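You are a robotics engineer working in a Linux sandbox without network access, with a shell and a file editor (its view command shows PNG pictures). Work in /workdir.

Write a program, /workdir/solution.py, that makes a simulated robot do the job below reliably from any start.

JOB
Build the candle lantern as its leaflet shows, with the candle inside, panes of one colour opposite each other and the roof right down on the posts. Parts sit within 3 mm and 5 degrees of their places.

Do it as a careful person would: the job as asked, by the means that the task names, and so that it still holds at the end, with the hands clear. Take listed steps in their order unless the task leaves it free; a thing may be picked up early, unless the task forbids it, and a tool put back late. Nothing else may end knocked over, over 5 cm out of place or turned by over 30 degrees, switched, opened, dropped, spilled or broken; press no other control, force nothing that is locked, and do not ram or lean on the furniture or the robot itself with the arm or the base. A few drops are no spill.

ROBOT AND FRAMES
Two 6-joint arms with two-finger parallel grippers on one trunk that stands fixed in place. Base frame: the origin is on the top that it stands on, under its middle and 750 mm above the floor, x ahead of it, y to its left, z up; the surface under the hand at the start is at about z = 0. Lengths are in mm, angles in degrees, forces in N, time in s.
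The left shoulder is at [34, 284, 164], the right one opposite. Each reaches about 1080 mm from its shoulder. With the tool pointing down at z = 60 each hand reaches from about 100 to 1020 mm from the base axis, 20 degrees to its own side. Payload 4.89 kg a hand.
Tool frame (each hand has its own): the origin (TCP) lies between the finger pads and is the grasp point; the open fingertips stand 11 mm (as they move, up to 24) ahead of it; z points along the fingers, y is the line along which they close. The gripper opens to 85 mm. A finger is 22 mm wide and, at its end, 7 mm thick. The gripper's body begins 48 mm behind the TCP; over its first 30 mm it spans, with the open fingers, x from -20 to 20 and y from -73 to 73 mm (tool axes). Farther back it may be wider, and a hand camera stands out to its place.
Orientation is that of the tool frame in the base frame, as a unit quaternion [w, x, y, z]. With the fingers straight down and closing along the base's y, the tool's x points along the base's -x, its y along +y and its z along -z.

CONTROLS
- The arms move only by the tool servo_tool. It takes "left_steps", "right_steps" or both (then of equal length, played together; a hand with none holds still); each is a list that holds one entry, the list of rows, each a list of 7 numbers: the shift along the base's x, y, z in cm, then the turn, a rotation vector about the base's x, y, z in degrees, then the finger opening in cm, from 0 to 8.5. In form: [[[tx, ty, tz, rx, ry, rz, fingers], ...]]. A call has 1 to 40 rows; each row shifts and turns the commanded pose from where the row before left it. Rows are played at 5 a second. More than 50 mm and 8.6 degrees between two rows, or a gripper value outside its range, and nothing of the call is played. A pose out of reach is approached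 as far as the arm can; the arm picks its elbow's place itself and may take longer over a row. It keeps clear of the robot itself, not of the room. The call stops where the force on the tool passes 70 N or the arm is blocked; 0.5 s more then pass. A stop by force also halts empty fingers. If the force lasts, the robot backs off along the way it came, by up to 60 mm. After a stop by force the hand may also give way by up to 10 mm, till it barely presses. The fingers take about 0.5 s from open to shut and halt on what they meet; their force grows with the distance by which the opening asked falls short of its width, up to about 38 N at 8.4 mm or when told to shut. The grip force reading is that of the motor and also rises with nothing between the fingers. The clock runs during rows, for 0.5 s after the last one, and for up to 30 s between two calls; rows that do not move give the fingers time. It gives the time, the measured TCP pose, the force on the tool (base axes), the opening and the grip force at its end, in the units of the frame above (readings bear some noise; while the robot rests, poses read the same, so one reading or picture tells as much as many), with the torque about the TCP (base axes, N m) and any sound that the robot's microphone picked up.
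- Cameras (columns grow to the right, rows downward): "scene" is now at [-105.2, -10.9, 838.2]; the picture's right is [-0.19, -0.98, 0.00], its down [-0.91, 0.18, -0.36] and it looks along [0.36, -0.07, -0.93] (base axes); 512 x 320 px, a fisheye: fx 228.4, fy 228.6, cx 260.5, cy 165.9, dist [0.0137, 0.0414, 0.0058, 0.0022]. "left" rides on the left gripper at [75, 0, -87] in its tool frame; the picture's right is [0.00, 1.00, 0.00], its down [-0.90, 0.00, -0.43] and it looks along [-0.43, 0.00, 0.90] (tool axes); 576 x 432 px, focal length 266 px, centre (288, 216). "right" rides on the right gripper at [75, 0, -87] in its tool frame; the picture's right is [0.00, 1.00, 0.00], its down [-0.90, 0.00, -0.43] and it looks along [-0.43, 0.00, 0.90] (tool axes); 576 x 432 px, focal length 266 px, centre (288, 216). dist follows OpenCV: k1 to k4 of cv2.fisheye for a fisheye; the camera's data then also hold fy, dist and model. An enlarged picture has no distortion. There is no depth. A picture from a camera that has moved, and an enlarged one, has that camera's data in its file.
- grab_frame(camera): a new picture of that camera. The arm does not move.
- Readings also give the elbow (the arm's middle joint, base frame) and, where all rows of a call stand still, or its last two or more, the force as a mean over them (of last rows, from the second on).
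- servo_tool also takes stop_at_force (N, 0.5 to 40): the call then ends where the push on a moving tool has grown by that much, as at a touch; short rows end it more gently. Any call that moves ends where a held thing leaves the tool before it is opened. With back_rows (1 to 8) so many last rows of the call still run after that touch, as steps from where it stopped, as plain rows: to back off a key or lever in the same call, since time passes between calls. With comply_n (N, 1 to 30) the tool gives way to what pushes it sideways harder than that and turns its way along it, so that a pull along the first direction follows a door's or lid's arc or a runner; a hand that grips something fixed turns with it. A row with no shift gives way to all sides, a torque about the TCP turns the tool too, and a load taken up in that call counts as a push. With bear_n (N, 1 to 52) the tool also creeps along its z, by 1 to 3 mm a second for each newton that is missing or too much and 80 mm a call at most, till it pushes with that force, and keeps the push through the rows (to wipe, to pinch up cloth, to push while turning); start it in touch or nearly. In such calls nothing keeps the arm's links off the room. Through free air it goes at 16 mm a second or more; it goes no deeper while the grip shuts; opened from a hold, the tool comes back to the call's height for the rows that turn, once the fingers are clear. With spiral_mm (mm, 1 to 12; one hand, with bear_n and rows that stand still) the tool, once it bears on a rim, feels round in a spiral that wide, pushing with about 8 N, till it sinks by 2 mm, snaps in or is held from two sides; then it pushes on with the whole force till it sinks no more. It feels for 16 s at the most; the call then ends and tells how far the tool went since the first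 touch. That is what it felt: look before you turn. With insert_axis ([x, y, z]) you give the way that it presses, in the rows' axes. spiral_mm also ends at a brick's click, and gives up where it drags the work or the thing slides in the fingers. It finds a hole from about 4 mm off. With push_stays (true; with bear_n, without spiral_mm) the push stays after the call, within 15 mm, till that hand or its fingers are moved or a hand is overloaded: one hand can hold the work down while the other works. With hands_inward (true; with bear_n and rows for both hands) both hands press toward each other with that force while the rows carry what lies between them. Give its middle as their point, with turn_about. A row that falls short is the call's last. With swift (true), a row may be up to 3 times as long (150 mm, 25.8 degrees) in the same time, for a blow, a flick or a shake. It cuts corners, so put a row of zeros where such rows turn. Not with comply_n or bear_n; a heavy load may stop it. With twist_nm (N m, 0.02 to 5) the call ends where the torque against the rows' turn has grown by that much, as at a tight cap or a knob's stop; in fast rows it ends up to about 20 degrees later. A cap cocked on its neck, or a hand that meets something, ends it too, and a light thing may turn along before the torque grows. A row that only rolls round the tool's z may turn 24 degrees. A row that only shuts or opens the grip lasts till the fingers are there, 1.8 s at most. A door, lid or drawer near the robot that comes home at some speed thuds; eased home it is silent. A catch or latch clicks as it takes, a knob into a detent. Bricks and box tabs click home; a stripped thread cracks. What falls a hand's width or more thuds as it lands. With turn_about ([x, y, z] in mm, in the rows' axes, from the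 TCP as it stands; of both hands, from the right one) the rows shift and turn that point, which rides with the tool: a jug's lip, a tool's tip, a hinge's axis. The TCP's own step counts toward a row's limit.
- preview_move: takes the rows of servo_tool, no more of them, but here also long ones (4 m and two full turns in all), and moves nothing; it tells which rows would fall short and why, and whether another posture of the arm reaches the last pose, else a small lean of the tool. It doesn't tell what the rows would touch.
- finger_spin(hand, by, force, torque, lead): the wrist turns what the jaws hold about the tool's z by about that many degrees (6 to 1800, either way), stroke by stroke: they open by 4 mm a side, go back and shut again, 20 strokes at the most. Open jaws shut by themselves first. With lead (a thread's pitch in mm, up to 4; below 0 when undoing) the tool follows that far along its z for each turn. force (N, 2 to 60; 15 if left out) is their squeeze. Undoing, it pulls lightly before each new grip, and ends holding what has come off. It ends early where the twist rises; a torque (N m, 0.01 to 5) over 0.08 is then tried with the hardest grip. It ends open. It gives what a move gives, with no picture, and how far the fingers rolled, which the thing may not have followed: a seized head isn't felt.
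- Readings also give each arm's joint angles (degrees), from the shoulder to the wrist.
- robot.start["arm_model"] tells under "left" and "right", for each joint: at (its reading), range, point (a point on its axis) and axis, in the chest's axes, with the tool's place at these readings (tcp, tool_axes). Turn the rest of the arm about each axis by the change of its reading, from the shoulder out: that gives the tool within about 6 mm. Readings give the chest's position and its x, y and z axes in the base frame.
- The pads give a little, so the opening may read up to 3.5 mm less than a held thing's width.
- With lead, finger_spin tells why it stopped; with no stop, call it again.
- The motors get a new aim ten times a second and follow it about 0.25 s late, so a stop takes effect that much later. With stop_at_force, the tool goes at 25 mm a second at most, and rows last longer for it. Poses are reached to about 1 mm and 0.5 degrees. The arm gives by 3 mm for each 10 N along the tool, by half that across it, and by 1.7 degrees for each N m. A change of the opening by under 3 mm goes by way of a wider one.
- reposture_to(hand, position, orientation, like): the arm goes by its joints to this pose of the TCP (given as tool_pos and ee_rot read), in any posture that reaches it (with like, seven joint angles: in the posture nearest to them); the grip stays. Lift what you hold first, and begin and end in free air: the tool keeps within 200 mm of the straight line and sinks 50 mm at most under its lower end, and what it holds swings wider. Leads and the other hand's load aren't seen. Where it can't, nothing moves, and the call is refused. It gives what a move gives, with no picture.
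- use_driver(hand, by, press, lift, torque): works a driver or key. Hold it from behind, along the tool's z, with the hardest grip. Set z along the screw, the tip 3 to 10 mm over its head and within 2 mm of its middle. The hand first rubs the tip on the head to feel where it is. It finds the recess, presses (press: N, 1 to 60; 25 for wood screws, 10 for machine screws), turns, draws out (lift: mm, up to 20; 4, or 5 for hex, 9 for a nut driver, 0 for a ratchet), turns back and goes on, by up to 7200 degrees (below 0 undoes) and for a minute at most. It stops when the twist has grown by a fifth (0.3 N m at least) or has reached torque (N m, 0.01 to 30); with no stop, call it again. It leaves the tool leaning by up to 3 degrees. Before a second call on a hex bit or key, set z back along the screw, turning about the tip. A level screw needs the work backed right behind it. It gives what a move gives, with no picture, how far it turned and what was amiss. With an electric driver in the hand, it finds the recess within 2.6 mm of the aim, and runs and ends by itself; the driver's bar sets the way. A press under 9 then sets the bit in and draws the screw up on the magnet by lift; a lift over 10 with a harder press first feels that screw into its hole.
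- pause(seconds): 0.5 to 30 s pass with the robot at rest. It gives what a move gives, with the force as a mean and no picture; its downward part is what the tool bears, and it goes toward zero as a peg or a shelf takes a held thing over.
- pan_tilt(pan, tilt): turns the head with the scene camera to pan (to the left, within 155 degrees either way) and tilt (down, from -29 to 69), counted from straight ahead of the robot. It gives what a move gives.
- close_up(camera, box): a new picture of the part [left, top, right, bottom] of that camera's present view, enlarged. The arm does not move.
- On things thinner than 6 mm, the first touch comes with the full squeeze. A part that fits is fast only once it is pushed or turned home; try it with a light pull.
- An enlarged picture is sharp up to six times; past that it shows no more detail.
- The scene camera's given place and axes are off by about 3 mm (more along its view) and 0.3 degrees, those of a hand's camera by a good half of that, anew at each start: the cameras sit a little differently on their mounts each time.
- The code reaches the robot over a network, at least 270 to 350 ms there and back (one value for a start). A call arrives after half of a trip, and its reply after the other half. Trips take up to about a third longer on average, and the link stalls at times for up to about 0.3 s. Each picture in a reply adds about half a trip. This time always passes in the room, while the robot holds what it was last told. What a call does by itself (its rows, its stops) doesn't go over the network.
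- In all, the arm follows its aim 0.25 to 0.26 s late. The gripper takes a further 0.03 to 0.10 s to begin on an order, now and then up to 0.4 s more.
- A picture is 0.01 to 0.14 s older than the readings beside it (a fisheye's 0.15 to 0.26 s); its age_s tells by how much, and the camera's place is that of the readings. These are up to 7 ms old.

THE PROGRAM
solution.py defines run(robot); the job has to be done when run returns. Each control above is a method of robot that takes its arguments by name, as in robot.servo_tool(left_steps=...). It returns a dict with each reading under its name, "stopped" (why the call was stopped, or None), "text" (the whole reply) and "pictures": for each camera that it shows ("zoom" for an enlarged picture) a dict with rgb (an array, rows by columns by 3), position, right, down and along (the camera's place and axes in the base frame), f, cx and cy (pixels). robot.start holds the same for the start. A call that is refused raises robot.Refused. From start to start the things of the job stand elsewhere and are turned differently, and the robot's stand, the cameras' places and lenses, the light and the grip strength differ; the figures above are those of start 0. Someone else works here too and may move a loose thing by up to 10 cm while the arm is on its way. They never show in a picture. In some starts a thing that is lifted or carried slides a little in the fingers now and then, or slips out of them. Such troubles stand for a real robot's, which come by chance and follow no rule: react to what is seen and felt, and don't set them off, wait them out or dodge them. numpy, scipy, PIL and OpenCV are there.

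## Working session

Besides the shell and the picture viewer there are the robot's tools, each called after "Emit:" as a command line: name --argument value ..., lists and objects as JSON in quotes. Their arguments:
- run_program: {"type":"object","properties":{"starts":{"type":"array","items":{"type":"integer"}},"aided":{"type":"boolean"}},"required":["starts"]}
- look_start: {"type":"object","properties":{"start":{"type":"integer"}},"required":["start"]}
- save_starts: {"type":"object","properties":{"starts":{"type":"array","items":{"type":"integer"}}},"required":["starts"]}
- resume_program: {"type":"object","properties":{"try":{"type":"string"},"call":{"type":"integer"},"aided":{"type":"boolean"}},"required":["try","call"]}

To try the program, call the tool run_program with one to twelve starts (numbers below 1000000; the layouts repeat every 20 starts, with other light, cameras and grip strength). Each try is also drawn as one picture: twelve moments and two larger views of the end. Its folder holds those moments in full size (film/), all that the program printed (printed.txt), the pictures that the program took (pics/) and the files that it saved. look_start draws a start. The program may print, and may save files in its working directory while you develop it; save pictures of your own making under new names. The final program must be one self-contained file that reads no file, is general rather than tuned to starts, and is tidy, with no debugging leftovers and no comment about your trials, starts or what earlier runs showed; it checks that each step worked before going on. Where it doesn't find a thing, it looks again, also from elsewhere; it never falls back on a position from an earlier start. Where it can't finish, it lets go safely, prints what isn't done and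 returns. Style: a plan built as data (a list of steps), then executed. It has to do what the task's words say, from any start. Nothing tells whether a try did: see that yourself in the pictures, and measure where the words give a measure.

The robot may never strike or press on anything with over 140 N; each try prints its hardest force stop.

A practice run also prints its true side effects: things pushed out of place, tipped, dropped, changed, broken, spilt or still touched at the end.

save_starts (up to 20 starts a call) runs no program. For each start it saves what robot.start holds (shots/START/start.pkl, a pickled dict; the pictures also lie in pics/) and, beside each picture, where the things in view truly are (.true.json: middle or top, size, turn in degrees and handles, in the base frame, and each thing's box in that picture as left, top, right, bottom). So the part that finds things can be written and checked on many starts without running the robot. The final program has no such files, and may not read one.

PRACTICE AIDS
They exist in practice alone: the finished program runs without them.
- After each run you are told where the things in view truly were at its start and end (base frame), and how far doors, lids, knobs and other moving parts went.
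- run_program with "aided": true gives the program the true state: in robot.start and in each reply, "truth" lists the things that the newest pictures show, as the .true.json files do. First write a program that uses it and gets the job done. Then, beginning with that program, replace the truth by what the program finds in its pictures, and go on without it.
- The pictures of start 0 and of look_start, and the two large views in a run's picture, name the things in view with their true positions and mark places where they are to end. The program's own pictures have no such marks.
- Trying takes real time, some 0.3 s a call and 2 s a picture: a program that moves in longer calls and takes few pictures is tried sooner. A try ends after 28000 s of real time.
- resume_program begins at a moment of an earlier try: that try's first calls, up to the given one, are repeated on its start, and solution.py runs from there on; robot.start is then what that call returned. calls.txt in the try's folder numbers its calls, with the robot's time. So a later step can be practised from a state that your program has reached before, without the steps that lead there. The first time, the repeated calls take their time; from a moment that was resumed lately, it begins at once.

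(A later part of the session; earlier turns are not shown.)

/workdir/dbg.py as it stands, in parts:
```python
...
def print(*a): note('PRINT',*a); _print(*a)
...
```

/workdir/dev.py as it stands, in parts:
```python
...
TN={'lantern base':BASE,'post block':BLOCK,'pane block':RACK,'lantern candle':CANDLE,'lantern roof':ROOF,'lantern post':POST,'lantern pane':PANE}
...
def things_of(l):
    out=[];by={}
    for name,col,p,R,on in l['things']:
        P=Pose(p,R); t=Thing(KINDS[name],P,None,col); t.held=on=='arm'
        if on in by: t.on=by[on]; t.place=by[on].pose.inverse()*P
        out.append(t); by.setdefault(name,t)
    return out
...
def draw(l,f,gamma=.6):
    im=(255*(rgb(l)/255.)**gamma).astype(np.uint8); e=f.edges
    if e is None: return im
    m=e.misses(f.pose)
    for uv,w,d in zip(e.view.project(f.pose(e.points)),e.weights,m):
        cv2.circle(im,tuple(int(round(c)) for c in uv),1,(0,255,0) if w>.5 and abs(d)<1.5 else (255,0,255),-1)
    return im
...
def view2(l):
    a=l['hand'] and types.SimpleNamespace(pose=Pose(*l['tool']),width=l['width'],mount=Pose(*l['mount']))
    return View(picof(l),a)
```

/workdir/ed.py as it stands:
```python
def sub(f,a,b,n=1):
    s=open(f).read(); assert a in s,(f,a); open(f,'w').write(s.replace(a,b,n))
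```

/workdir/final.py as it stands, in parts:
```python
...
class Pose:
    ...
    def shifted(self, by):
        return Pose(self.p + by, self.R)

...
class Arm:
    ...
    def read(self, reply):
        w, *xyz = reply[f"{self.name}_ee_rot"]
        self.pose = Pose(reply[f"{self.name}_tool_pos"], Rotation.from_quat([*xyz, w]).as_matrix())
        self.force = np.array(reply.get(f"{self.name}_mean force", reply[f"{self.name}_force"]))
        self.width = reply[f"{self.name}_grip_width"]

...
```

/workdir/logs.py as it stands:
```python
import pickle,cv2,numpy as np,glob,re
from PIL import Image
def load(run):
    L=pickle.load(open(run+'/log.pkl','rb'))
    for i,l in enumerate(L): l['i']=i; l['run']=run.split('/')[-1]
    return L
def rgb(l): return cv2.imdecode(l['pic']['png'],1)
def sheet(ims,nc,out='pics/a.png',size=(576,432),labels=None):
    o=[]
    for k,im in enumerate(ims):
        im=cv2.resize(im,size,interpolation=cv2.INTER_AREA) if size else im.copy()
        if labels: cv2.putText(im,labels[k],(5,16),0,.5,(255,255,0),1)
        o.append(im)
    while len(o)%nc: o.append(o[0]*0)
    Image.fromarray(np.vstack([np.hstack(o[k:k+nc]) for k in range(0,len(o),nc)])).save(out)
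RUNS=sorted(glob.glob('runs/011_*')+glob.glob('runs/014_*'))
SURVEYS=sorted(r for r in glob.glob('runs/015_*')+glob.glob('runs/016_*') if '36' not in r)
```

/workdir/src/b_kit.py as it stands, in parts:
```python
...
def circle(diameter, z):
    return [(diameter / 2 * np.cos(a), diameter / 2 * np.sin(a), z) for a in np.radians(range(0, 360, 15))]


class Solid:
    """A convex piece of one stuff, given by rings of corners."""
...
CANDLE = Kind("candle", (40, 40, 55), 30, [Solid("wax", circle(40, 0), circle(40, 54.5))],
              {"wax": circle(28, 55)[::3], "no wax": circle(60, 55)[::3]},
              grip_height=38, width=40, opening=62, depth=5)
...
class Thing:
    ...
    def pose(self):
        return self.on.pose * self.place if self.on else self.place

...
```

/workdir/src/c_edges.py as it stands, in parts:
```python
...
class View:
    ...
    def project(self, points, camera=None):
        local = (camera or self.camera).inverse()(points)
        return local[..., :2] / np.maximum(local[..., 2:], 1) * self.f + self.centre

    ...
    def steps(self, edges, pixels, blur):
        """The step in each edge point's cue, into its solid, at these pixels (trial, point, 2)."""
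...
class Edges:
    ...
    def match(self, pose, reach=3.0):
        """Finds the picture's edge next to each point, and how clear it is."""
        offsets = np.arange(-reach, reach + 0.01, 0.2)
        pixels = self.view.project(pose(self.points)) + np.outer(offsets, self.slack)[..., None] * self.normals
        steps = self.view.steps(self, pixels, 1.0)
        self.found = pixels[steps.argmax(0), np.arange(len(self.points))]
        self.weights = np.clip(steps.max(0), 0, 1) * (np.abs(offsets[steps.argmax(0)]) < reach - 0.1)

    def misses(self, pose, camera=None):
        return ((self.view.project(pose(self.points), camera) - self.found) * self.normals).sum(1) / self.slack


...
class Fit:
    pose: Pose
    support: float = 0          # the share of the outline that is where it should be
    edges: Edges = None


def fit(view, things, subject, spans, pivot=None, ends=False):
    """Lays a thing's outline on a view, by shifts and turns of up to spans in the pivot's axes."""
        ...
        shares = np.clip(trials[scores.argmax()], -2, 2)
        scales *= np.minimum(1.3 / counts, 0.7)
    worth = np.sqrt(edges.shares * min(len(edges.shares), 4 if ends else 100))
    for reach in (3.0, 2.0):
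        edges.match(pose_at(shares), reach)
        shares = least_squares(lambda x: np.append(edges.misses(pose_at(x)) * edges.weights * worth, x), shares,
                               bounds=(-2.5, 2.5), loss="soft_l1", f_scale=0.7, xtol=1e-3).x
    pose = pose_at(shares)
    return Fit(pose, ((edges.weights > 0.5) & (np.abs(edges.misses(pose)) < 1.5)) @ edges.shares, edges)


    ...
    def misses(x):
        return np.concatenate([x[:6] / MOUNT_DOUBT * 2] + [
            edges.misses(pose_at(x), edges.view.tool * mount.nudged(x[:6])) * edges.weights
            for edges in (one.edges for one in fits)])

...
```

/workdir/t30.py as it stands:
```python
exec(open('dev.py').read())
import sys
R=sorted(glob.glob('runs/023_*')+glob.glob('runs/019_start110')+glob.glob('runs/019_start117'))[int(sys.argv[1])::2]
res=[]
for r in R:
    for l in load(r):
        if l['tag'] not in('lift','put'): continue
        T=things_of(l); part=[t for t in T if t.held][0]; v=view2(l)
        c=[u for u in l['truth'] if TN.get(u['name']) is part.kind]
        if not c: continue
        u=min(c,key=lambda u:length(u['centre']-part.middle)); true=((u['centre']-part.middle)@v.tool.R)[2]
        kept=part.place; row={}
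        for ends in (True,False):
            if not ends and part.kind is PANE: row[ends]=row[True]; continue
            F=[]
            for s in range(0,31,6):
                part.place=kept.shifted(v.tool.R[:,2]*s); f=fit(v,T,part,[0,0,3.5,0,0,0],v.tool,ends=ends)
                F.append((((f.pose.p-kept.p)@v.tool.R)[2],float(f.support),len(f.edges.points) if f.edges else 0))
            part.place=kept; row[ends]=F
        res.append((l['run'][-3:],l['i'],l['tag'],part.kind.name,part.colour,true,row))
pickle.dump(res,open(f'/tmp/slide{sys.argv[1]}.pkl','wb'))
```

```bash
cd /workdir; python3 - <<'EOF'
exec(open('ed.py').read())
sub('src/c_edges.py','''        self.weights = np.clip(steps.max(0), 0, 1) * (np.abs(offsets[steps.argmax(0)]) < reach - 0.1)
''','''        self.strengths = np.maximum(steps.max(0), 0) * (np.abs(offsets[steps.argmax(0)]) < reach - 0.1)
        self.weights = np.minimum(self.strengths, 1)
''')
sub('src/c_edges.py','''    edges: Edges = None

''','''    contrast: float = 0         # the same, with each point counted by how stark its edge is
    edges: Edges = None

''')
sub('src/c_edges.py','''    return Fit(pose, ((edges.weights > 0.5) & (np.abs(edges.misses(pose)) < 1.5)) @ edges.shares, edges)''',
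'''    shares = edges.shares * (np.abs(edges.misses(pose)) < 1.5)
    return Fit(pose, (edges.weights > 0.5) @ shares, np.tanh(edges.strengths / 2.5) @ shares, edges)''')
sub('t30.py',"for ends in (True,False):","for ends in (True,):")
sub('t30.py',"len(f.edges.points) if f.edges else 0","float(f.contrast)")
EOF
time (OMP_NUM_THREADS=1 python3 t30.py 0 &  OMP_NUM_THREADS=1 python3 t30.py 1; wait)
cat > t31.py <<'EOF'
import pickle,numpy as np
res=sum((pickle.load(open(f'/tmp/slide{k}.pkl','rb')) for k in(0,1)),[])
D={}
for run,i,tag,kind,col,true,row in res:
    F=row[True]; sc=[c-0.004*max(s,0) for s,_,c in F]; k=int(np.argmax(sc)); s,sup,n=F[k]
    wrong=[x for x,f in zip(sc,F) if abs(f[0]-true)>5]; margin=sc[k]-max(wrong,default=0)
    D.setdefault(kind+col,[]).append((s-true,sup,margin))
    if (abs(s-true)>3.2 or sup<.46 or margin<.1): print(run,i,tag,kind,col,round(true,1),[(round(float(a)),round(b,1),round(c,2)) for a,b,c in F])
for k,v in D.items(): v=np.array(v); print(' ==',k,len(v),np.percentile(v[:,0],[0,5,50,95,100]).round(1),np.percentile(v[:,1],[0,5,50]).round(2),np.percentile(v[:,2],[0,5,50]).round(2))
EOF
python3 t31.py
```

```text
110 14 put candle  20.5 [(-2, 0.1, 0.07), (6, 0.0, 0.02), (16, 0.5, 0.48), (17, 0.5, 0.51), (24, 0.1, 0.05), (29, 0.1, 0.05)]
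110 15 put candle  3.1 [(-1, 0.6, 0.55), (2, 0.5, 0.36), (12, 0.1, 0.03), (16, 0.1, 0.03), (24, 0.0, 0.04), (29, 0.1, 0.06)]
110 50 put pane amber 17.2 [(-1, 0.2, 0.08), (14, 0.5, 0.47), (14, 0.5, 0.47), (18, 0.5, 0.42), (22, 0.3, 0.16), (30, 0.0, 0.01)]
110 63 put pane blue 3.1 [(3, 0.5, 0.47), (3, 0.5, 0.47), (17, 0.5, 0.45), (19, 0.5, 0.45), (24, 0.0, 0.05), (32, 0.3, 0.19)]
101 64 put pane amber -1.6 [(2, 0.8, 0.7), (2, 1.0, 0.82), (3, 0.5, 0.41), (18, 0.0, 0.0), (24, 0.0, 0.0), (30, 0.0, 0.01)]
101 76 lift pane blue 0.2 [(1, 0.5, 0.44), (4, 0.5, 0.5), (13, 0.0, 0.05), (19, 0.0, 0.07), (24, 0.0, 0.06), (29, 0.0, 0.09)]
111 65 put pane blue 0.0 [(0, 0.5, 0.45), (8, 0.2, 0.09), (13, 0.3, 0.11), (20, 0.7, 0.54), (24, 0.8, 0.65), (30, 0.0, 0.02)]
123 68 lift pane blue -0.0 [(1, 0.5, 0.46), (5, 0.5, 0.51), (12, 0.0, 0.05), (20, 0.2, 0.08), (23, 0.0, 0.06), (32, 0.0, 0.06)]
123 75 lift pane blue 0.2 [(1, 0.5, 0.47), (4, 0.5, 0.51), (11, 0.0, 0.02), (18, 0.0, 0.04), (24, 0.0, 0.07), (30, 0.0, 0.01)]
110 14 lift candle  24.7 [(-2, 0.1, 0.08), (7, 0.0, 0.03), (16, 0.2, 0.09), (21, 0.5, 0.41), (22, 0.5, 0.41), (29, 0.0, 0.02)]
122 50 put pane amber 0.5 [(0, 0.5, 0.36), (5, 0.5, 0.13), (13, 0.5, 0.48), (19, 0.2, 0.07), (24, 0.0, 0.0), (30, 0.0, 0.01)]
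122 51 put pane amber 0.3 [(0, 0.5, 0.37), (8, 0.3, 0.33), (8, 0.3, 0.32), (19, 0.2, 0.05), (23, 0.0, 0.04), (30, 0.0, 0.02)]
127 49 lift pane amber -0.2 [(0, 0.5, 0.38), (5, 0.5, 0.49), (11, 0.0, 0.02), (19, 0.2, 0.08), (24, 0.0, 0.06), (29, 0.0, 0.07)]
 == candle 41 [-3.6 -3.2 -1.   0.7  1.7] [0.5  0.5  0.56] [0.24 0.37 0.51]
 == post 165 [-2.3 -1.9 -0.9  0.4  1.3] [0.72 0.87 1.  ] [0.32 0.4  0.55]
 == paneamber 80 [-3.6 -1.1  0.3  2.1 12.7] [0.5 0.5 1. ] [0.   0.17 0.75]
 == paneblue 80 [-1.4 -0.8  0.3  2.  24.1] [0.5 0.5 1. ] [0.   0.28 0.54]
 == roof 40 [-1.  -0.7  0.3  1.4  1.7] [0.52 0.52 0.63] [0.25 0.25 0.36]
real	0m46.355s
user	1m27.302s
sys	0m1.775s
```

```bash
cd /workdir; cat > t29.py <<'EOF'
exec(open('dev.py').read())
ims=[]; lab=[]
for r,i in(('023_start111',65),('023_start122',50),('023_start123',68),('019_start110',63),('023_start127',49),('023_start101',64)):
    l=load('runs/'+r)[i]
    T=things_of(l); part=[t for t in T if t.held][0]; v=view2(l)
    f=fit(v,T,part,[0,0,3,0,0,0],v.tool,ends=True); im=draw(l,f,1)
    px=v.project(part.pose([(35,0,0),(-35,0,0),(35,0,96),(-35,0,96)])); c=int(px[:,0].mean())
    ims.append(cv2.resize(im[:,max(c-45,0):max(c-45,0)+90],None,fx=2,fy=2,interpolation=cv2.INTER_CUBIC)); lab.append(f"{r[-3:]} {i}"); print(im.shape,px[:,1].round())
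sheet(ims,6,size=None,labels=lab)
EOF
python3 t29.py
```

```text
(432, 576, 3) [233. 104. 405. 204.]
(432, 576, 3) [235. 105. 405. 203.]
(432, 576, 3) [191.  35. 398. 159.]
(432, 576, 3) [246. 106. 401. 187.]
(432, 576, 3) [191.  35. 399. 156.]
(432, 576, 3) [250. 113. 399. 197.]
```

View /workdir/pics/a.png

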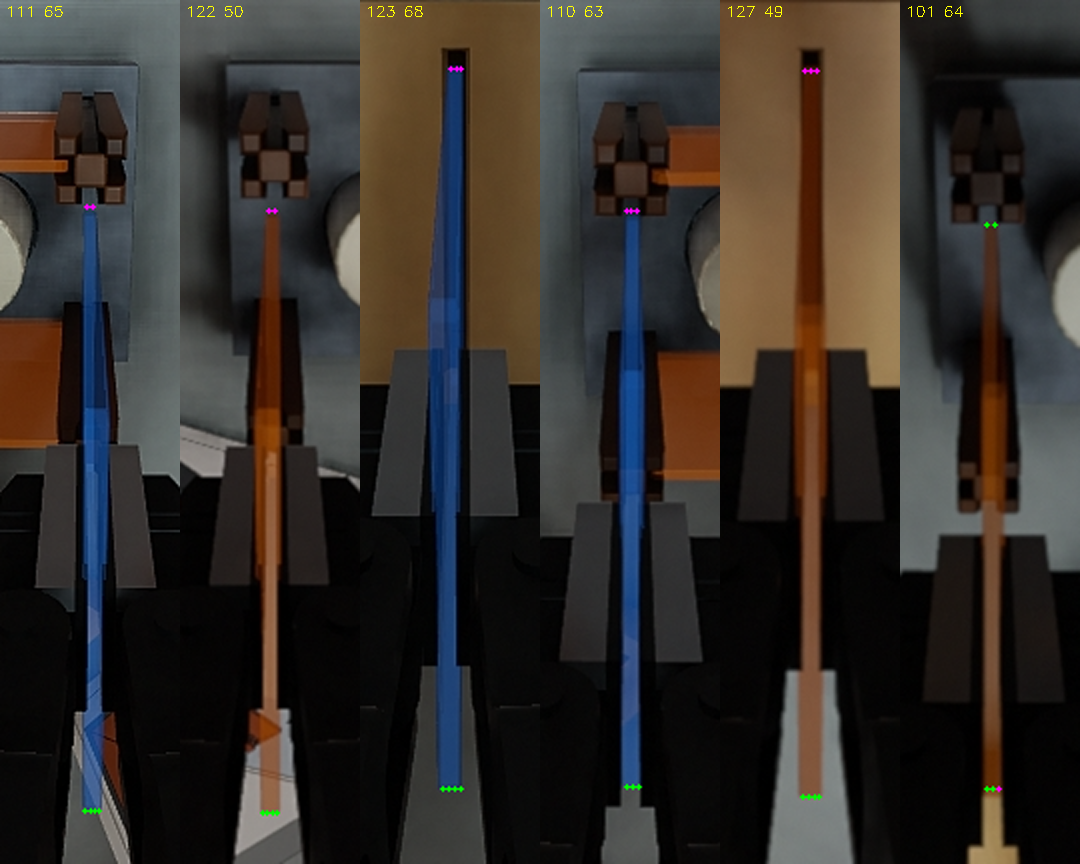

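```bash
cd /workdir; cat > t32.py <<'EOF'
exec(open('dev.py').read())
R=sorted(glob.glob('runs/023_*')+glob.glob('runs/019_start110')+glob.glob('runs/019_start117'))
C=[]
for r in R:
    for l in load(r):
        if l['tag'] in('lift','put') and l['step'].startswith('candle'): C.append(l)
for cb,ct in((0,.5),(1,1),(1.5,1),(2,1),(1.5,1.5),(2.5,1),(1.5,.5)):
    CANDLE.solids=[Solid('wax',circle(40-2*cb,0),circle(40,cb+.01),circle(40,55-ct),circle(40-2*ct,55))] if cb else [Solid("wax", circle(40, 0), circle(40, 54.5))]
    out=[]
    for l in C:
        T=things_of(l); part=[t for t in T if t.held][0]; v=view2(l)
        u=[u for u in l['truth'] if TN.get(u['name']) is part.kind][0]; true=((u['centre']-part.middle)@v.tool.R)[2]
        kept=part.place; F=[]
        for s in (round(true/6)*6+k for k in(-6,0,6)):
            if s<0: continue
            part.place=kept.shifted(v.tool.R[:,2]*s); f=fit(v,T,part,[0,0,3.5,0,0,0],v.tool,ends=True)
            F.append((((f.pose.p-kept.p)@v.tool.R)[2]-true,float(f.support),f.contrast))
        out.append(max(F,key=lambda f:f[2]))
    v=np.array(out); print(cb,ct,np.percentile(v[:,0],[0,5,50,95,100]).round(1),np.percentile(v[:,1],[0,5,50]).round(2))
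EOF
python3 t32.py
```

```text
0 0.5 [-3.6 -3.2 -1.   0.7  1.7] [0.5  0.5  0.56]
1 1 [-2.8 -2.  -0.8  1.2  1.5] [0.5  0.5  0.58]
1.5 1 [-2.6 -1.7 -0.2  1.2  1.6] [0.5  0.5  0.56]
2 1 [-2.5 -1.6  0.3  1.5  2.5] [0.5  0.5  0.53]
1.5 1.5 [-2.9 -2.  -0.   1.2  2. ] [0.5  0.5  0.53]
2.5 1 [-1.8 -1.3  0.8  2.2  3. ] [0.5  0.5  0.51]
1.5 0.5 [-2.3 -1.6 -0.4  1.2  1.7] [0.5  0.5  0.58]
```

```bash
cd /workdir; grep -B8 -A5 JAM runs/023_start115/notes.txt | cut -c1-170; python3 - <<'EOF'
import glob,re,numpy as np
D={};E={}
for f in sorted(glob.glob('/workdir/runs/023_*/notes.txt')):
    for line in open(f):
        m=re.search(r'insert (\w+) \[(.*?)\] \[(.*?)\]',line)
        if m: D.setdefault(m[1],[]).append(np.array((m[2]+' '+m[3]).split(),float))
        m=re.search(r'check (\w+) (\S+) \[(.*?)\]',line)
        if m: E.setdefault(m[1],[]).append(np.array(m[3].split(),float))
for k,v in D.items(): v=np.array(v); print(k,'insert min',v.min(0),'med',np.median(v,0),'max',v.max(0))
for k,v in E.items(): v=np.array(v); print(k,'check min',v.min(0),'max',v.max(0))
EOF
```

```text
[25 t=184]  track take block [0.97, 0.96] 470 moved 0.3 err [0.6 0.3 0. ] yaw -0.2 tilt 0
[26 t=192]  confirm block 1.0 0.4
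[27 t=200]  confirm block 0.8 0.3
[28 t=205]  slideL post lean 0 true [ 0.8  0.1 -0.7] tilt 0 fit [0.  0.1] 1.0 used 0.0 w 18.2
[29 t=209]  slide post lean 0 true [ 0.9  0.3 -0.1] tilt 0 fit [-0.   0.6] 0.9 used 0.0 w 18.2
[29 t=209]  track put base [0.9, 0.9] 88 moved 0.2 err [-0.6 -0.   0. ] yaw -0.1 tilt 0
[30 t=219]  slide post lean 0 true [ 1.  -0.4  0.4] tilt 0 fit [-0.   0.6] 0.8 used 0.0 w 18.2
[30 t=219]  track put base [0.99, 0.99] 122 moved 0.7 err [-1.2  0.2  0. ] yaw -0.0 tilt 0
[30 t=229]  JAM post [ 1.4 -0.6 18.2] [ 0.4  0.1 -0.6]
[31 t=236]  slide post lean 0 true [ 0.4 -0.5 -0.7] tilt 0 fit [ 0.6 -0. ] 0.9 used 0.0 w 18.2
[31 t=236]  track put base [0.97, 0.96] 129 moved 0.1 err [-1.2  0.   0. ] yaw -0.1 tilt 0
[31 t=247]  insert post [ 0.4 -0.3 -0.2] [-1.   0.   0.7]
[32 t=254]  track check base [0.94, 0.94] 216 moved 1.0 err [-0.4  0.6  0. ] yaw -0.2 tilt 0
[32 t=254]  check post 0.8 [0.8 0.2 0.3] err [ 0.2  0.9 -0.5] yaw -0.2 tilt 0
candle insert min [-0.6 -0.8 -1.2 -0.8 -1.1  0.7] med [-0.05  0.15  0.   -0.35  0.2   1.4 ] max [0.6 1.2 1.9 1.4 1.1 2.7]
post insert min [-0.9 -0.6 -0.4 -1.3 -2.8 -0.7] med [ 0.35  0.    0.    0.   -0.2   0.65] max [1.3 0.8 1.4 1.5 1.1 1.6]
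pane insert min [-0.8 -0.9 -3.3 -0.9 -1.2 -1.5] med [ 0.1  0.   0.  -0.2  0.   0.5] max [1.5 0.7 1.9 0.8 0.9 2.1]
roof insert min [-0.1 -0.6 -0.5 -1.  -0.4 -1.2] med [ 0.4  -0.05 -0.1   0.   -0.05  0.2 ] max [1.  0.8 0.3 1.5 0.9 0.6]
candle check min [-1.  -0.7 -0.2] max [0.5 0.7 2.7]
post check min [-0.4 -1.6 -2.5] max [2.3 0.7 1.7]
pane check min [-3.6 -3.  -3.1] max [2.7 3.8 4.5]
roof check min [-0.3 -1.1 -0.9] max [1.9 1.9 0.3]
```

```bash
cd /workdir; ls; wc -l src/*.py; cat mk.sh; cat src/g_eyes.py
```

```text
aided.py
aided2.py
an.py
dbg.py
dev.py
ed.py
exp1.py
exp2.py
exp3.py
explore_lib.py
final.py
layouts.txt
lm.py
logs.py
mk.sh
mont.py
mounts.pkl
pics
runs
shots
solution.py
src
start0
survey_dev.py
t1.py
t10.py
t11.py
t12.py
t13.py
t14.py
t15.py
t16.py
t17.py
t18.py
t19.py
t2.py
t20.py
t21.py
t22.py
t23.py
t24.py
t25.py
t26.py
t27.py
t28.py
t29.py
t3.py
t30.py
t31.py
t32.py
t4.py
t5.py
t6.py
t7.py
t8.py
t9.py
transfer_dev.py
   94 src/a_geom.py
  117 src/b_kit.py
  190 src/c_edges.py
  133 src/d_arm.py
  203 src/e_room.py
  120 src/f_chart.py
  141 src/g_eyes.py
  263 src/h_work.py
   29 src/i_plan.py
 1290 total
#!/bin/bash
cd /workdir; cat src/*.py > final.py
if [ "$1" = final ]; then cp final.py solution.py; else cat final.py dbg.py $1 > solution.py; fi
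python3 -c "exec(open('solution.py').read())" && wc final.py

# ---------------------------------------------------------------- keeping track of the things

SEEN, SURE = 0.65, 0.55     # so much of a thing's outline has to be where it should be, to find it and to follow it
# Stances to look over the table from, one after the other: heading towards the other arm, reach, height, lean.
LOOKOUTS = [(0, 404, 430, 28), (-12, 400, 400, 0), (-35, 400, 430, 28), (0, 440, 500, 40)]
# Views of the base that settle how a camera sits on its hand: yaws to choose from, distance, offset in the picture.
MOUNT_VIEWS = [((0, 15, -15), 270, 0), ((75, 60, 45, 90, 30), 270, 0.25), ((-75, -60, -45, -90, -30), 270, 0.25),
               ((0, 15, -15), 250, -0.35)]


def on_table(thing, span):
    """Spans for the fit of a thing that can only slide and turn on the table."""
    return [span, span, 0, 0, 0, 0 if thing.kind is CANDLE else span]


def merit(found):
    return found.support * min(1, len(found.edges.points) / 24) if found.edges else 0


class Eyes:
    """Keeps the room's things where the cameras show them."""

    def __init__(self, room):
        self.room, self.robot = room, room.robot

    def look(self, arm, *things):
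        """A view from the hand, enlarged on these things."""
        if not things:
            return View(self.robot.grab_frame(camera=arm.name)["pictures"][arm.name], arm)
        whole = View(self.robot.start["pictures"][arm.name], arm)
        corners = [thing.corners for thing in self.room.things if thing in things or thing.on in things]
        pixels = np.clip(whole.project(np.vstack(corners)), 0, whole.size)
        half = whole.size / 2 * np.clip(((np.ptp(pixels, axis=0) + 40) / whole.size).max(), 0.4, 1)
        middle = np.clip((pixels.min(0) + pixels.max(0)) / 2, half, whole.size - half)
        frame = [int(value) for value in (*(middle - half), *(middle + half))]
        return View(self.robot.close_up(camera=arm.name, box=frame)["pictures"]["zoom"], arm)

    def overview(self):
        """The middle of the head camera's view, which shows the table."""
        return View(self.robot.close_up(camera="scene", box=[156, 50, 356, 250])["pictures"]["zoom"])

    def survey(self, wanted):
        """Finds what stands on the table, looking from more and more places until the wanted things are found."""
        room, chart = self.room, Chart()
        self.robot.pan_tilt(pan=0, tilt=69)
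        for lookout in LOOKOUTS:
            room.spread(*lookout)
            held = [room.held(arm) for arm in room.arms if room.held(arm)]
            for view in [self.look(arm) for arm in room.arms] + [self.overview()]:
                chart.add(view, room.arms, held)
            if lookout is LOOKOUTS[0] and not room.things:
                room.sides = [side * max(side * y, side * chart.open_to(side * 400, side))
                              for y, side in zip(room.sides, (-1, 1))]
            missing = [thing for thing in room.kit if not thing.on and not self.locate(thing, chart) and wanted(thing)]
            if not missing and self.tell_colours(chart):
                return
        raise Trouble(f"cannot find the {missing[0].kind.name}" if missing else "cannot tell the panes' colours")

    def locate(self, thing, chart):
        """Puts the thing where the chart's views show it, and tells whether they do."""
        kept, room = thing.place, self.room
        others = [other for other in room.things if other is not thing and not other.on]

        def seen_at(holder, place, span):
            thing.on, thing.place = holder, place
            if not holder and any(other.distance(thing.middle) < 0 for other in others):
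                return Fit(place)
            fits = [fit(view, room.things, thing, on_table(thing, span)) for view, *_ in chart.views]
            return max(fits, key=lambda one: merit(one) + 0.25 * (merit(one) > SEEN and bool(one.edges.view.hand)))

        guesses = [] if kept else [(holder, seat, 3, 1) for holder, seat in room.free_seats(thing.kind)]
        if thing.kind not in (POST, PANE):
            signs, yaws = signs_of(thing, room.kit), np.arange(0, thing.kind.symmetry, 6) + (kept.yaw if kept else 0)
            guesses += [(None, pose, 12, score) for pose, score in chart.places(signs, yaws, kept and (kept.p, 140))]
            if kept:
                guesses += [(None, kept, 4, score + 0.05) for _, score in chart.places(signs, yaws[:1], (kept.p, 8), 1)]
        sights = [(seen_at(holder, place, span), score, holder, place) for holder, place, span, score in guesses]
        sights = [(merit(found) + score, holder, place if holder else found.pose)
                  for found, score, holder, place in sights if merit(found) > SEEN and score > 0.4]
        _, thing.on, thing.place = max(sights, key=lambda sight: sight[0], default=(0, None, kept))
        return bool(sights)

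    def tell_colours(self, chart):
        """The two warmer of the panes are the amber ones. Tells whether the colours are known."""
        panes = [thing for thing in self.room.kit if thing.kind is PANE]
        if not panes[0].colour:
            warmth = np.array([chart.warmth(pane) for pane in panes])
            if not np.diff(np.sort(warmth))[1] > 0.2 or np.isnan(warmth).any():
                return False
            for pane, value in zip(panes, warmth):
                pane.colour = "amber" if value > np.median(warmth) else "blue"
        return True

    def track(self, view, thing):
        """Measures anew where the thing stands."""
        near, far = (fit(view, self.room.things, thing, on_table(thing, span)) for span in (2, 11))
        found = far if far.support > near.support + 0.08 else near
        if found.support < SURE:
            raise Trouble(f"the {thing.kind.name} is not where it was")
        thing.place = found.pose

    def confirm(self, view, thing):
        """Makes sure, from too close to measure well, that the thing has stayed where it was."""
        found = fit(view, self.room.things, thing, on_table(thing, 2))
        if found.support < 0.3 or length(found.pose.p - thing.pose.p) > 3.5:
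            raise Trouble(f"the {thing.kind.name} has moved")

    def follow_slide(self, view, part, sideways=False):
        """Measures how far the held part has slid along the fingers or, with its height known, sideways."""
        arm = part.on
        pivot, spans = (part.pose, [5, 0, 0, 0, 0, 0]) if sideways else (arm.pose, [0, 0, 28, 0, 0, 0])
        found = fit(view, self.room.things, part, spans, pivot, ends=part.kind is PANE)
        slide = pivot.inverse()(found.pose.p) - pivot.inverse()(part.pose.p)
        if found.support > 0.45 and (abs(slide[0]) > 1 or slide[2] > 1.5):
            part.place = arm.pose.inverse() * found.pose

    def calibrate(self, arm):
        """Finds how the camera sits on the hand, from views of the base on several sides."""
        room, base, views = self.room, self.room.base, []
        for yaws, distance, offset in MOUNT_VIEWS:
            target = CAMERA_MOUNT(unit(np.array([offset, -0.12, 1])) * distance)
            options = []
            for (i, yaw), (j, lean) in itertools.product(enumerate(yaws), enumerate((15, 5, 25, 35))):
                pose = hand_pose(base.pose(28 * Z), yaw, lean) * Pose(-target)
                cost = 2 * i + 3 * j + 0.03 * abs(arm.stance(pose)[1] - 420)
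                options.append([Leg(arm, [pose], hand_balls(WIDE_OPEN), cost)])
            choice = room.choose(options)
            if choice:
                room.make_way(arm, choice[1])
                room.travel(arm, choice[0][0].poses[0])
                views.append(self.look(arm, base))
        for spans in ([10, 10, 5, 0, 0, 6], on_table(base, 2)) if len(views) > 1 else ():
            for view in views:
                view.camera = view.tool * arm.mount
            fits = [fit(view, room.things, base, spans) for view in views]
            fits = [found for found in fits if found.support > SURE]
            if len(fits) < max(2, len(views) - 1):
                raise Trouble("the base is not where it was")
            arm.mount, base.place = adjust_mount(CAMERA_MOUNT, fits)
        arm.calibrated = True
```

```bash
cd /workdir; cat src/h_work.py src/i_plan.py; cat dbg.py
```

```text
# ---------------------------------------------------------------- taking and placing

LOOK_HEIGHT = 185           # of the tool, to look at a part before going down to it
CLEAR_HEIGHT = 360
LEANS = (0, 8, 16, 24, 32, -8, -16, -24, -32)
# Where a part does not go into its seat it is tried so far aside: along and across the fingers' pads.
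PROBES = [(0, 0), (1.5, 0), (-1.5, 0), (0, 1.5), (0, -1.5), (3, 0), (-3, 0)]
LONG_SLIDE = 10             # a part that has slid so far in the fingers is taken anew
DRAW = 38                   # by so much a holder may be drawn away from an arm's foot
ATTEMPTS = 6


class Jam(Trouble):
    """A part does not go into its seat."""


def carry_height(kind, hold, seat):
    """Of the tool, so that the part's foot is clear of the table's things and of its seat."""
    return max(CLUTTER_HEIGHT + 16, seat.p[2] + kind.depth + 24) + hold.p[2]


def holds_on(kind):
    """Poses of the tool on a part of this kind, each with its cost."""
    return [(hand_pose(Z * (kind.grip_height + rise + abs(lean) * (0.2 if kind is ROOF else 0)), 0, lean),
             abs(lean) * (1 if lean > 0 else 1.5) + rise) for lean, rise in itertools.product(LEANS, kind.rises)]


def legs_to(arm, part, holder, seats, hold, heights, cost=0):
    """Legs down to the part in each of these seats, from each side; their notes are seat and hold."""
    legs = []
    for seat, yaw in itertools.product(seats, range(0, 360, part.kind.symmetry)):
        place = seat * upright(0, 0, 0, yaw)
        pose = Thing(part.kind, place, holder).pose * hold
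        _, reach, _, twist, _, _ = arm.stance(pose)
        if abs(hand_angles(pose)[0]) < 125:
            poses = [pose.at_height(heights[0]), pose.shifted(40 * Z), pose.shifted(-2 * Z), pose.at_height(heights[1])]
            strain = 0.05 * abs(hand_angles(pose)[0]) + 0.03 * abs(twist) + 0.05 * abs(reach - 420)
            legs.append(Leg(arm, poses, hand_balls(part.kind.opening), cost + strain, 2, part, (place, hold)))
    return legs


def gripped(arm, kind):
    return max(kind.width - 3.5, 1.2) < arm.width < kind.width + 2.5


class Builder:
    """Carries out the steps of the plan."""

    def __init__(self, robot):
        self.robot, self.room = robot, Room(robot)
        self.eyes, self.base = Eyes(self.room), self.room.base
        self.built, self.drawn = [], []
        self.origin = None          # holder and seat that the part in hand came from

    def carry_out(self, step):
        for attempt in range(ATTEMPTS):
            try:
                if attempt or not self.built:
                    self.take_stock()
                return self.transfer(step)
            except (Trouble, self.robot.Refused) as trouble:
                print(f"{step.text}: {trouble}")
        raise Trouble(f"it failed {ATTEMPTS} times")

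    def take_stock(self):
        """Takes the hands up and finds where everything is."""
        for arm in self.room.arms:
            self.back_off(arm)
        needed = [part.on or part for part in self.room.kit if part.kind.width and part not in self.built]
        self.eyes.survey(lambda thing: thing is self.base or thing in needed)
        for arm in self.room.arms:
            if not arm.calibrated:
                self.eyes.calibrate(arm)

    def back_off(self, arm):
        """Takes the hand straight up, and notes if it has lost its part."""
        arm.move(arm.aim.at_height(max(arm.aim.p[2], CLEAR_HEIGHT)), step=25)
        part = self.room.held(arm)
        if part and not gripped(arm, part.kind):
            part.on = part.place = None
        if not self.room.held(arm):
            arm.opening = WIDE_OPEN

    def transfer(self, step):
        """Brings a part into its seat: the one in hand, else the one that is hardest to reach."""
        room = self.room
        seats = [seat for seat in step.seats if all(length(seat.p - part.place.p) > 1 for part in self.built)]
        parts = [part for part in room.kit if (part.kind, part.colour) == (step.kind, step.colour)
                 and part not in self.built]
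        part = min(parts, key=lambda one: 0 if one.on in (self.base, *room.arms) else length(room.nearest_foot(one)))
        choice = room.choose(self.options(part, seats))
        if not choice:
            self.draw_out(part)
            raise Trouble("no arm had room for it")
        legs, rest = choice
        arm = legs[0].arm
        room.make_way(arm, rest)
        if part.on is not arm:
            self.take(arm, part, *legs[0].note)
            self.lift(arm, part)
        try:
            self.put(arm, part, self.base, legs[-1].note[0])
        except Jam:
            self.put(arm, part, *self.origin)
            raise
        self.check(arm, part)
        self.built.append(part)

    def options(self, part, seats):
        """Legs to take the part, unless it is in hand, and to put it into one of the seats."""
        def puts(arm, hold):
            return legs_to(arm, part, self.base, seats, hold, [carry_height(part.kind, hold, seats[0])] * 2)

        if isinstance(part.on, Arm):
            return [[leg] for leg in puts(part.on, part.place.inverse())]
        options = []
        for arm, (hold, cost) in itertools.product(self.room.arms, holds_on(part.kind)):
            heights = [LOOK_HEIGHT, carry_height(part.kind, hold, seats[0])]
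            takes = legs_to(arm, part, part.on, [part.place], hold, heights, cost)
            options += itertools.product(takes, puts(arm, hold))
        return options

    def draw_out(self, part):
        """Slides the part's block or rack a little away from the arm's foot, with another part as a handle."""
        room, holder = self.room, part.on
        if holder in (None, self.base, *room.arms, *self.drawn):
            return
        outline = holder.pose(border(*holder.kind.size[:2], 10) + rectangle(*holder.kind.size[:2], 10))
        shifts = [turn(Z * angle) @ unit(room.nearest_foot(part)) * DRAW for angle in (0, 25, -25, 50, -50)]
        shifts = [shift for shift in shifts if all(thing.distance(outline + shift).min() > 4 for thing in room.things
                                                   if holder not in (thing, thing.on))]
        handles = [thing for thing in room.things if thing.on is holder and thing is not part]
        choice = shifts and room.choose([
            [leg] for handle, arm, (hold, cost) in itertools.product(handles, room.arms, holds_on(part.kind))
            for leg in legs_to(arm, handle, holder, [handle.place], hold, [LOOK_HEIGHT] * 2, cost)])
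        if choice:
            (leg,), rest = choice
            room.make_way(leg.arm, rest)
            self.take(leg.arm, leg.ignore, *leg.note)
            self.drawn.append(holder)
            start = leg.arm.pose.p
            try:
                leg.arm.move(leg.arm.aim.shifted(shifts[0]), step=3, touch=12)
            finally:
                holder.place = holder.place.shifted((leg.arm.pose.p - start) * [1, 1, 0])
                self.release(leg.arm, leg.ignore, *self.origin)

    @staticmethod
    def lower(arm, goal):
        """Goes down through what should be free air, feeling for anything in the way."""
        if not arm.move(goal, step=5, touch=8):
            raise Trouble(f"the {arm.name} hand met something on its way down")
        arm.settle(goal)

    def take(self, arm, part, place, hold):
        kind, holder = part.kind, part.on or part
        part.place, arm.opening = place, WIDE_OPEN
        self.room.travel(arm, (part.pose * hold).at_height(LOOK_HEIGHT))
        self.eyes.track(self.eyes.look(arm, holder), holder)
        arm.opening = kind.opening
        for rise in (45, 0):
            self.lower(arm, (part.pose * hold).shifted(rise * Z))
            self.eyes.confirm(self.eyes.look(arm, holder), holder)
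        arm.set_fingers(0)
        if not gripped(arm, kind):
            arm.set_fingers(kind.opening)
            part.on = part.place = None
            raise Trouble(f"the fingers missed the {kind.name}")
        grip = part.pose.inverse() * arm.pose       # the fingers centre the part and square it up
        self.origin = part.on, part.place
        part.on, part.place = arm, hand_pose(grip.p * [1, 0, 1], 0, hand_angles(grip)[1]).inverse()

    def lift(self, arm, part):
        """Eases the part off its seat and makes sure that it has come along."""
        taken = part.place
        arm.move(arm.aim.shifted(25 * Z), step=10, rest=2)
        self.inspect(arm, part)
        if length(part.place.p - taken.p) > LONG_SLIDE:
            self.set_down(arm, part, *self.origin)
            raise Trouble(f"the {part.kind.name} slid in the fingers")

    def inspect(self, arm, part, *in_sight, sideways=False):
        """Measures where the held part is in the fingers, and where the things in sight are."""
        if not gripped(arm, part.kind):
            raise Trouble(f"the {part.kind.name} has left the fingers")
        view = self.eyes.look(arm, part, *in_sight)
        self.eyes.follow_slide(view, part, sideways)
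        for thing in in_sight:
            self.eyes.track(view, thing)

    def put(self, arm, part, holder, seat):
        kind = part.kind
        depth = holder and holder.kind.depth or kind.depth
        in_sight = [holder] if holder and kind is not ROOF else []

        def goal():
            return Thing(kind, seat, holder).pose * part.place.inverse()

        height = carry_height(kind, part.place.inverse(), seat)
        arm.move(arm.aim.at_height(max(height, arm.aim.p[2])), step=30)
        self.room.travel(arm, goal().at_height(height))
        self.inspect(arm, part, *in_sight)
        for probe in PROBES:
            self.lower(arm, goal().shifted((depth + 15) * Z))
            self.inspect(arm, part, *in_sight, sideways=any(probe))
            short = self.insert(arm, kind, goal().shifted(turn(Z * hand_angles(goal())[0]) @ [*probe, 0]), depth)
            if short < min(0.6 * depth, 25):
                return self.release(arm, part, holder, seat)
            if depth + 1 < short < depth + 10:      # it bears on the seat's rim, so it has slid
                part.place = part.place.shifted((short - depth) * Z)
            arm.move(arm.aim.shifted(12 * Z), step=6)
        raise Jam(f"the {kind.name} does not go into its seat")

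    @staticmethod
    def insert(arm, kind, goal, depth):
        """Lowers the held part until it bears, and tells how far short of the goal that is."""
        if arm.move(goal.shifted((depth + 4) * Z), step=2, touch=6):
            arm.settle(arm.aim)
            stages = [(depth - 7, 1.5, 8 if kind is PANE else 14), (5, 5, 12), (-10, 1.5, 10)]
            if all(arm.move(goal.shifted(rise * Z), step=step, touch=force)
                   for rise, step, force in stages if rise < arm.aim.p[2] - goal.p[2]):
                raise Trouble(f"the {kind.name} found nothing to bear on")
        return arm.pose.p[2] - goal.p[2]

    def set_down(self, arm, part, holder=None, seat=None):
        """Lowers the part straight down until it bears, and lets go."""
        arm.move(arm.aim.shifted(-(part.pose.p[2] + 4) * Z), step=2.5, touch=6)
        self.release(arm, part, holder, seat)

    @staticmethod
    def release(arm, part, holder, seat):
        arm.set_fingers(part.kind.opening)
        part.on, part.place = holder, seat
        arm.move(arm.aim.shifted(50 * Z), step=15)
        arm.opening = WIDE_OPEN
        arm.move(arm.aim.at_height(max(LOOK_HEIGHT + 15, arm.aim.p[2] + 25)), rest=3)

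    def check(self, arm, part):
        """Looks from above the lantern whether the part sits in its place."""
        self.room.go_if_clear(arm, arm.aim.shifted((self.base.pose.p - part.pose.p) * [1, 1, 0]))
        view = self.eyes.look(arm, self.base)
        if part.kind is not ROOF:
            self.eyes.track(view, self.base)
        found = fit(view, self.room.things, part, [2, 2, 8, 0, 0, 0])
        if found.support < 0.45:
            raise Trouble(f"the {part.kind.name} is not seen in its place")
        if found.pose.p[2] - part.pose.p[2] > max(4, part.kind.depth / 3):
            raise Trouble(f"the {part.kind.name} is not right down")

    def withdraw(self):
        """Puts back what is still in hand, or else sets it down, and takes the hands clear."""
        def put_back(arm, part):
            self.put(arm, part, *self.origin)

        for arm, way in itertools.product(self.room.arms, (put_back, self.set_down)):
            try:
                self.back_off(arm)
                if self.room.held(arm):
                    way(arm, self.room.held(arm))
                    self.back_off(arm)
            except (Trouble, self.robot.Refused) as trouble:
                print(f"Clearing the {arm.name} hand: {trouble}")


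# ---------------------------------------------------------------- the plan

@dataclass
class Step:
    text: str
    kind: Kind
    seats: list             # in the base's axes; any free one will do
    colour: str = ""


PLAN = [Step("candle into the round recess", CANDLE, [RECESS]),
        *(Step(f"post {n} into a corner socket", POST, BASE_SOCKETS) for n in (1, 2, 3, 4)),
        *(Step(f"amber pane {n} between the posts", PANE, GROOVES[0::2], "amber") for n in (1, 2)),
        *(Step(f"blue pane {n} between the posts", PANE, GROOVES[1::2], "blue") for n in (1, 2)),
        Step("roof down on the posts", ROOF, [POST_TOPS])]


def run(robot):
    builder, steps = Builder(robot), list(PLAN)
    try:
        while steps:
            builder.carry_out(steps[0])
            steps.pop(0)
        print("The lantern is built.")
    except Trouble as trouble:
        print(f"Giving up, as {trouble}. Not done: " + "; ".join(step.text for step in steps))
    builder.withdraw()


# ======== debug layer ========
import pickle, time, traceback
LOG=[]; NOTES=[]; CTX={'tag':'','room':None,'step':''}
TN={'lantern base':BASE,'post block':BLOCK,'pane block':RACK,'lantern candle':CANDLE,'lantern roof':ROOF,'lantern post':POST,'lantern pane':PANE}
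def note(*a):
    s=' '.join(str(np.round(x,1)) if isinstance(x,(np.ndarray,float)) else str(x) for x in a)
    NOTES.append(f"[{len(LOG)-1} t={CTX.get('t',0):.0f}] "+s)
class Spy:
    def __init__(s,r): s.r=r; s.start=r.start; s.Refused=r.Refused
    def __getattr__(s,n):
        f=getattr(s.r,n)
        def call(**k):
            rep=f(**k); CTX['t']=rep.get('t',CTX.get('t',0))
            if n in('grab_frame','close_up'):
                room=CTX['room']; pic=list(rep['pictures'].values())[0]
                h={a.name:a for a in room.arms}.get(k['camera'])
                d={q:v for q,v in pic.items() if q!='rgb'}; d['png']=cv2.imencode('.png',pic['rgb'])[1]
                things=[(t.kind.name,t.colour,t.pose.p,t.pose.R,'arm' if isinstance(t.on,Arm) else t.on and t.on.kind.name) for t in room.things]
                LOG.append(dict(tag=CTX['tag'],step=CTX['step'],hand=h and h.name,tool=h and (h.pose.p,h.pose.R),width=h and h.width,pic=d,truth=rep.get('truth',[]),things=things,
                    arms=[(a.pose.p,a.pose.R) for a in room.arms],mount=h and (h.mount.p,h.mount.R),keys=list(rep)[:40] if len(LOG)<4 else None))
            elif n=='servo_tool' and rep['stopped'] and 'as much as was asked' not in rep['stopped']: note('STOPPED',rep['stopped'][:150])
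            return rep
        return call
def true_of(t):
    c=[u for u in LOG[-1]['truth'] if TN.get(u['name']) is t.kind] if LOG else []
    return min(c,key=lambda u:length(u['centre']-t.middle)) if c else None
def err(t,R=np.eye(3)):
    u=true_of(t)
    return 'unseen' if u is None else f"{np.round((t.middle-u['centre'])@R,1)} yaw {wrap(t.pose.yaw-u['yaw'],t.kind.symmetry)*(t.kind is not CANDLE):.1f} tilt {u['tilt']}"
def wrap_method(cls,name,before=None,after=None,static=False):
    f=getattr(cls,name)
    def g(*a,**k):
        old=CTX['tag']
        if before: before(*a,**k)
        try: r=f(*a,**k)
        finally: CTX['tag']=old
        if after: after(r,*a,**k)
        return r
    setattr(cls,name,staticmethod(g) if static else g)
def tag(s):
    def b(*a,**k): CTX['tag']=s
    return b
_fit=fit; FITS=[]
def fit(*a,**k):
    r=_fit(*a,**k); FITS.append(r); del FITS[:-4]; return r
wrap_method(Eyes,'survey',tag('survey'),lambda r,s,*a:note('survey',np.array(s.room.sides),[(t.kind.name[-4:],np.round(t.pose.p[:2]).tolist(),round(t.pose.yaw)) for t in s.room.things if not t.on],[t.colour[:1] for t in s.room.kit if t.kind is PANE]))
wrap_method(Eyes,'calibrate',tag('cal'),lambda r,s,arm:note('cal',arm.name,(CAMERA_MOUNT.inverse()*arm.mount).p,[round(float(f.support),2) for f in FITS],err(s.room.base)))
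_track=Eyes.track
def track(s,view,t):
    p=t.place
    try: _track(s,view,t)
    finally: note(' track',CTX['tag'],t.kind.name[-5:],[round(float(f.support),2) for f in FITS[-2:]],len(FITS[-1].edges.points) if FITS[-1].edges else 0,'moved',float(length(t.place.p-p.p)),'err',err(t,turn(Z*hand_angles(view.tool)[0])))
Eyes.track=track
_confirm=Eyes.confirm
def confirm(s,view,t):
    try: _confirm(s,view,t)
    finally: note(' confirm',t.kind.name[-5:],round(float(FITS[-1].support),2),float(length(FITS[-1].pose.p-t.pose.p)))
Eyes.confirm=confirm
_slide=Eyes.follow_slide
def slide(s,view,t,side=False):
    u=true_of(t); R=view.tool.R; e0=u and (u['centre']-t.middle)@R; p=t.pose.p; _slide(s,view,t,side); f=FITS[-1]
    note(' slide'+'L'*(CTX['tag']=='lift'),t.kind.name,'lean',round(hand_angles(view.tool)[1]),'true',e0,'tilt',u and u['tilt'],'fit',((f.pose.p-p)@R)[::2],round(float(f.support),2),'used',float(length(t.pose.p-p)),'w',t.on.width)
Eyes.follow_slide=slide
def b_take(s,arm,part,place,hold):
    CTX['tag']='take'; note('TAKE',part.kind.name,arm.name,part.pose.p[:2],np.round(hand_angles(Thing(part.kind,place,part.on).pose*hold)),'h',hold.p[2])
wrap_method(Builder,'take',b_take)
wrap_method(Builder,'put',tag('put'))
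wrap_method(Builder,'lift',tag('lift'))
wrap_method(Builder,'check',tag('check'),lambda r,s,arm,part:note(' check',part.kind.name,round(float(FITS[-1].support),2),FITS[-1].pose.p-part.pose.p,'err',err(part)))
wrap_method(Builder,'insert',None,lambda r,arm,kind,goal,depth:note(' insert' if r<min(.6*depth,25) else ' JAM',kind.name,(arm.pose.p-goal.p)@turn(Z*hand_angles(goal)[0]),arm.force),static=True)
def b_step(s,step): CTX['step']=step.text
wrap_method(Builder,'carry_out',b_step)
_init=Room.__init__
def init(s,robot): _init(s,robot); CTX['room']=s
Room.__init__=init
_print=print
def print(*a): note('PRINT',*a); _print(*a)
_run=run
def run(robot):
    try: _run(Spy(robot))
    except Exception: note(traceback.format_exc()); _print(traceback.format_exc()[-600:])
    finally:
        note('cpu',time.process_time())
        pickle.dump(LOG,open('log.pkl','wb')); open('notes.txt','w').write('\n'.join(NOTES)+'\n')
```

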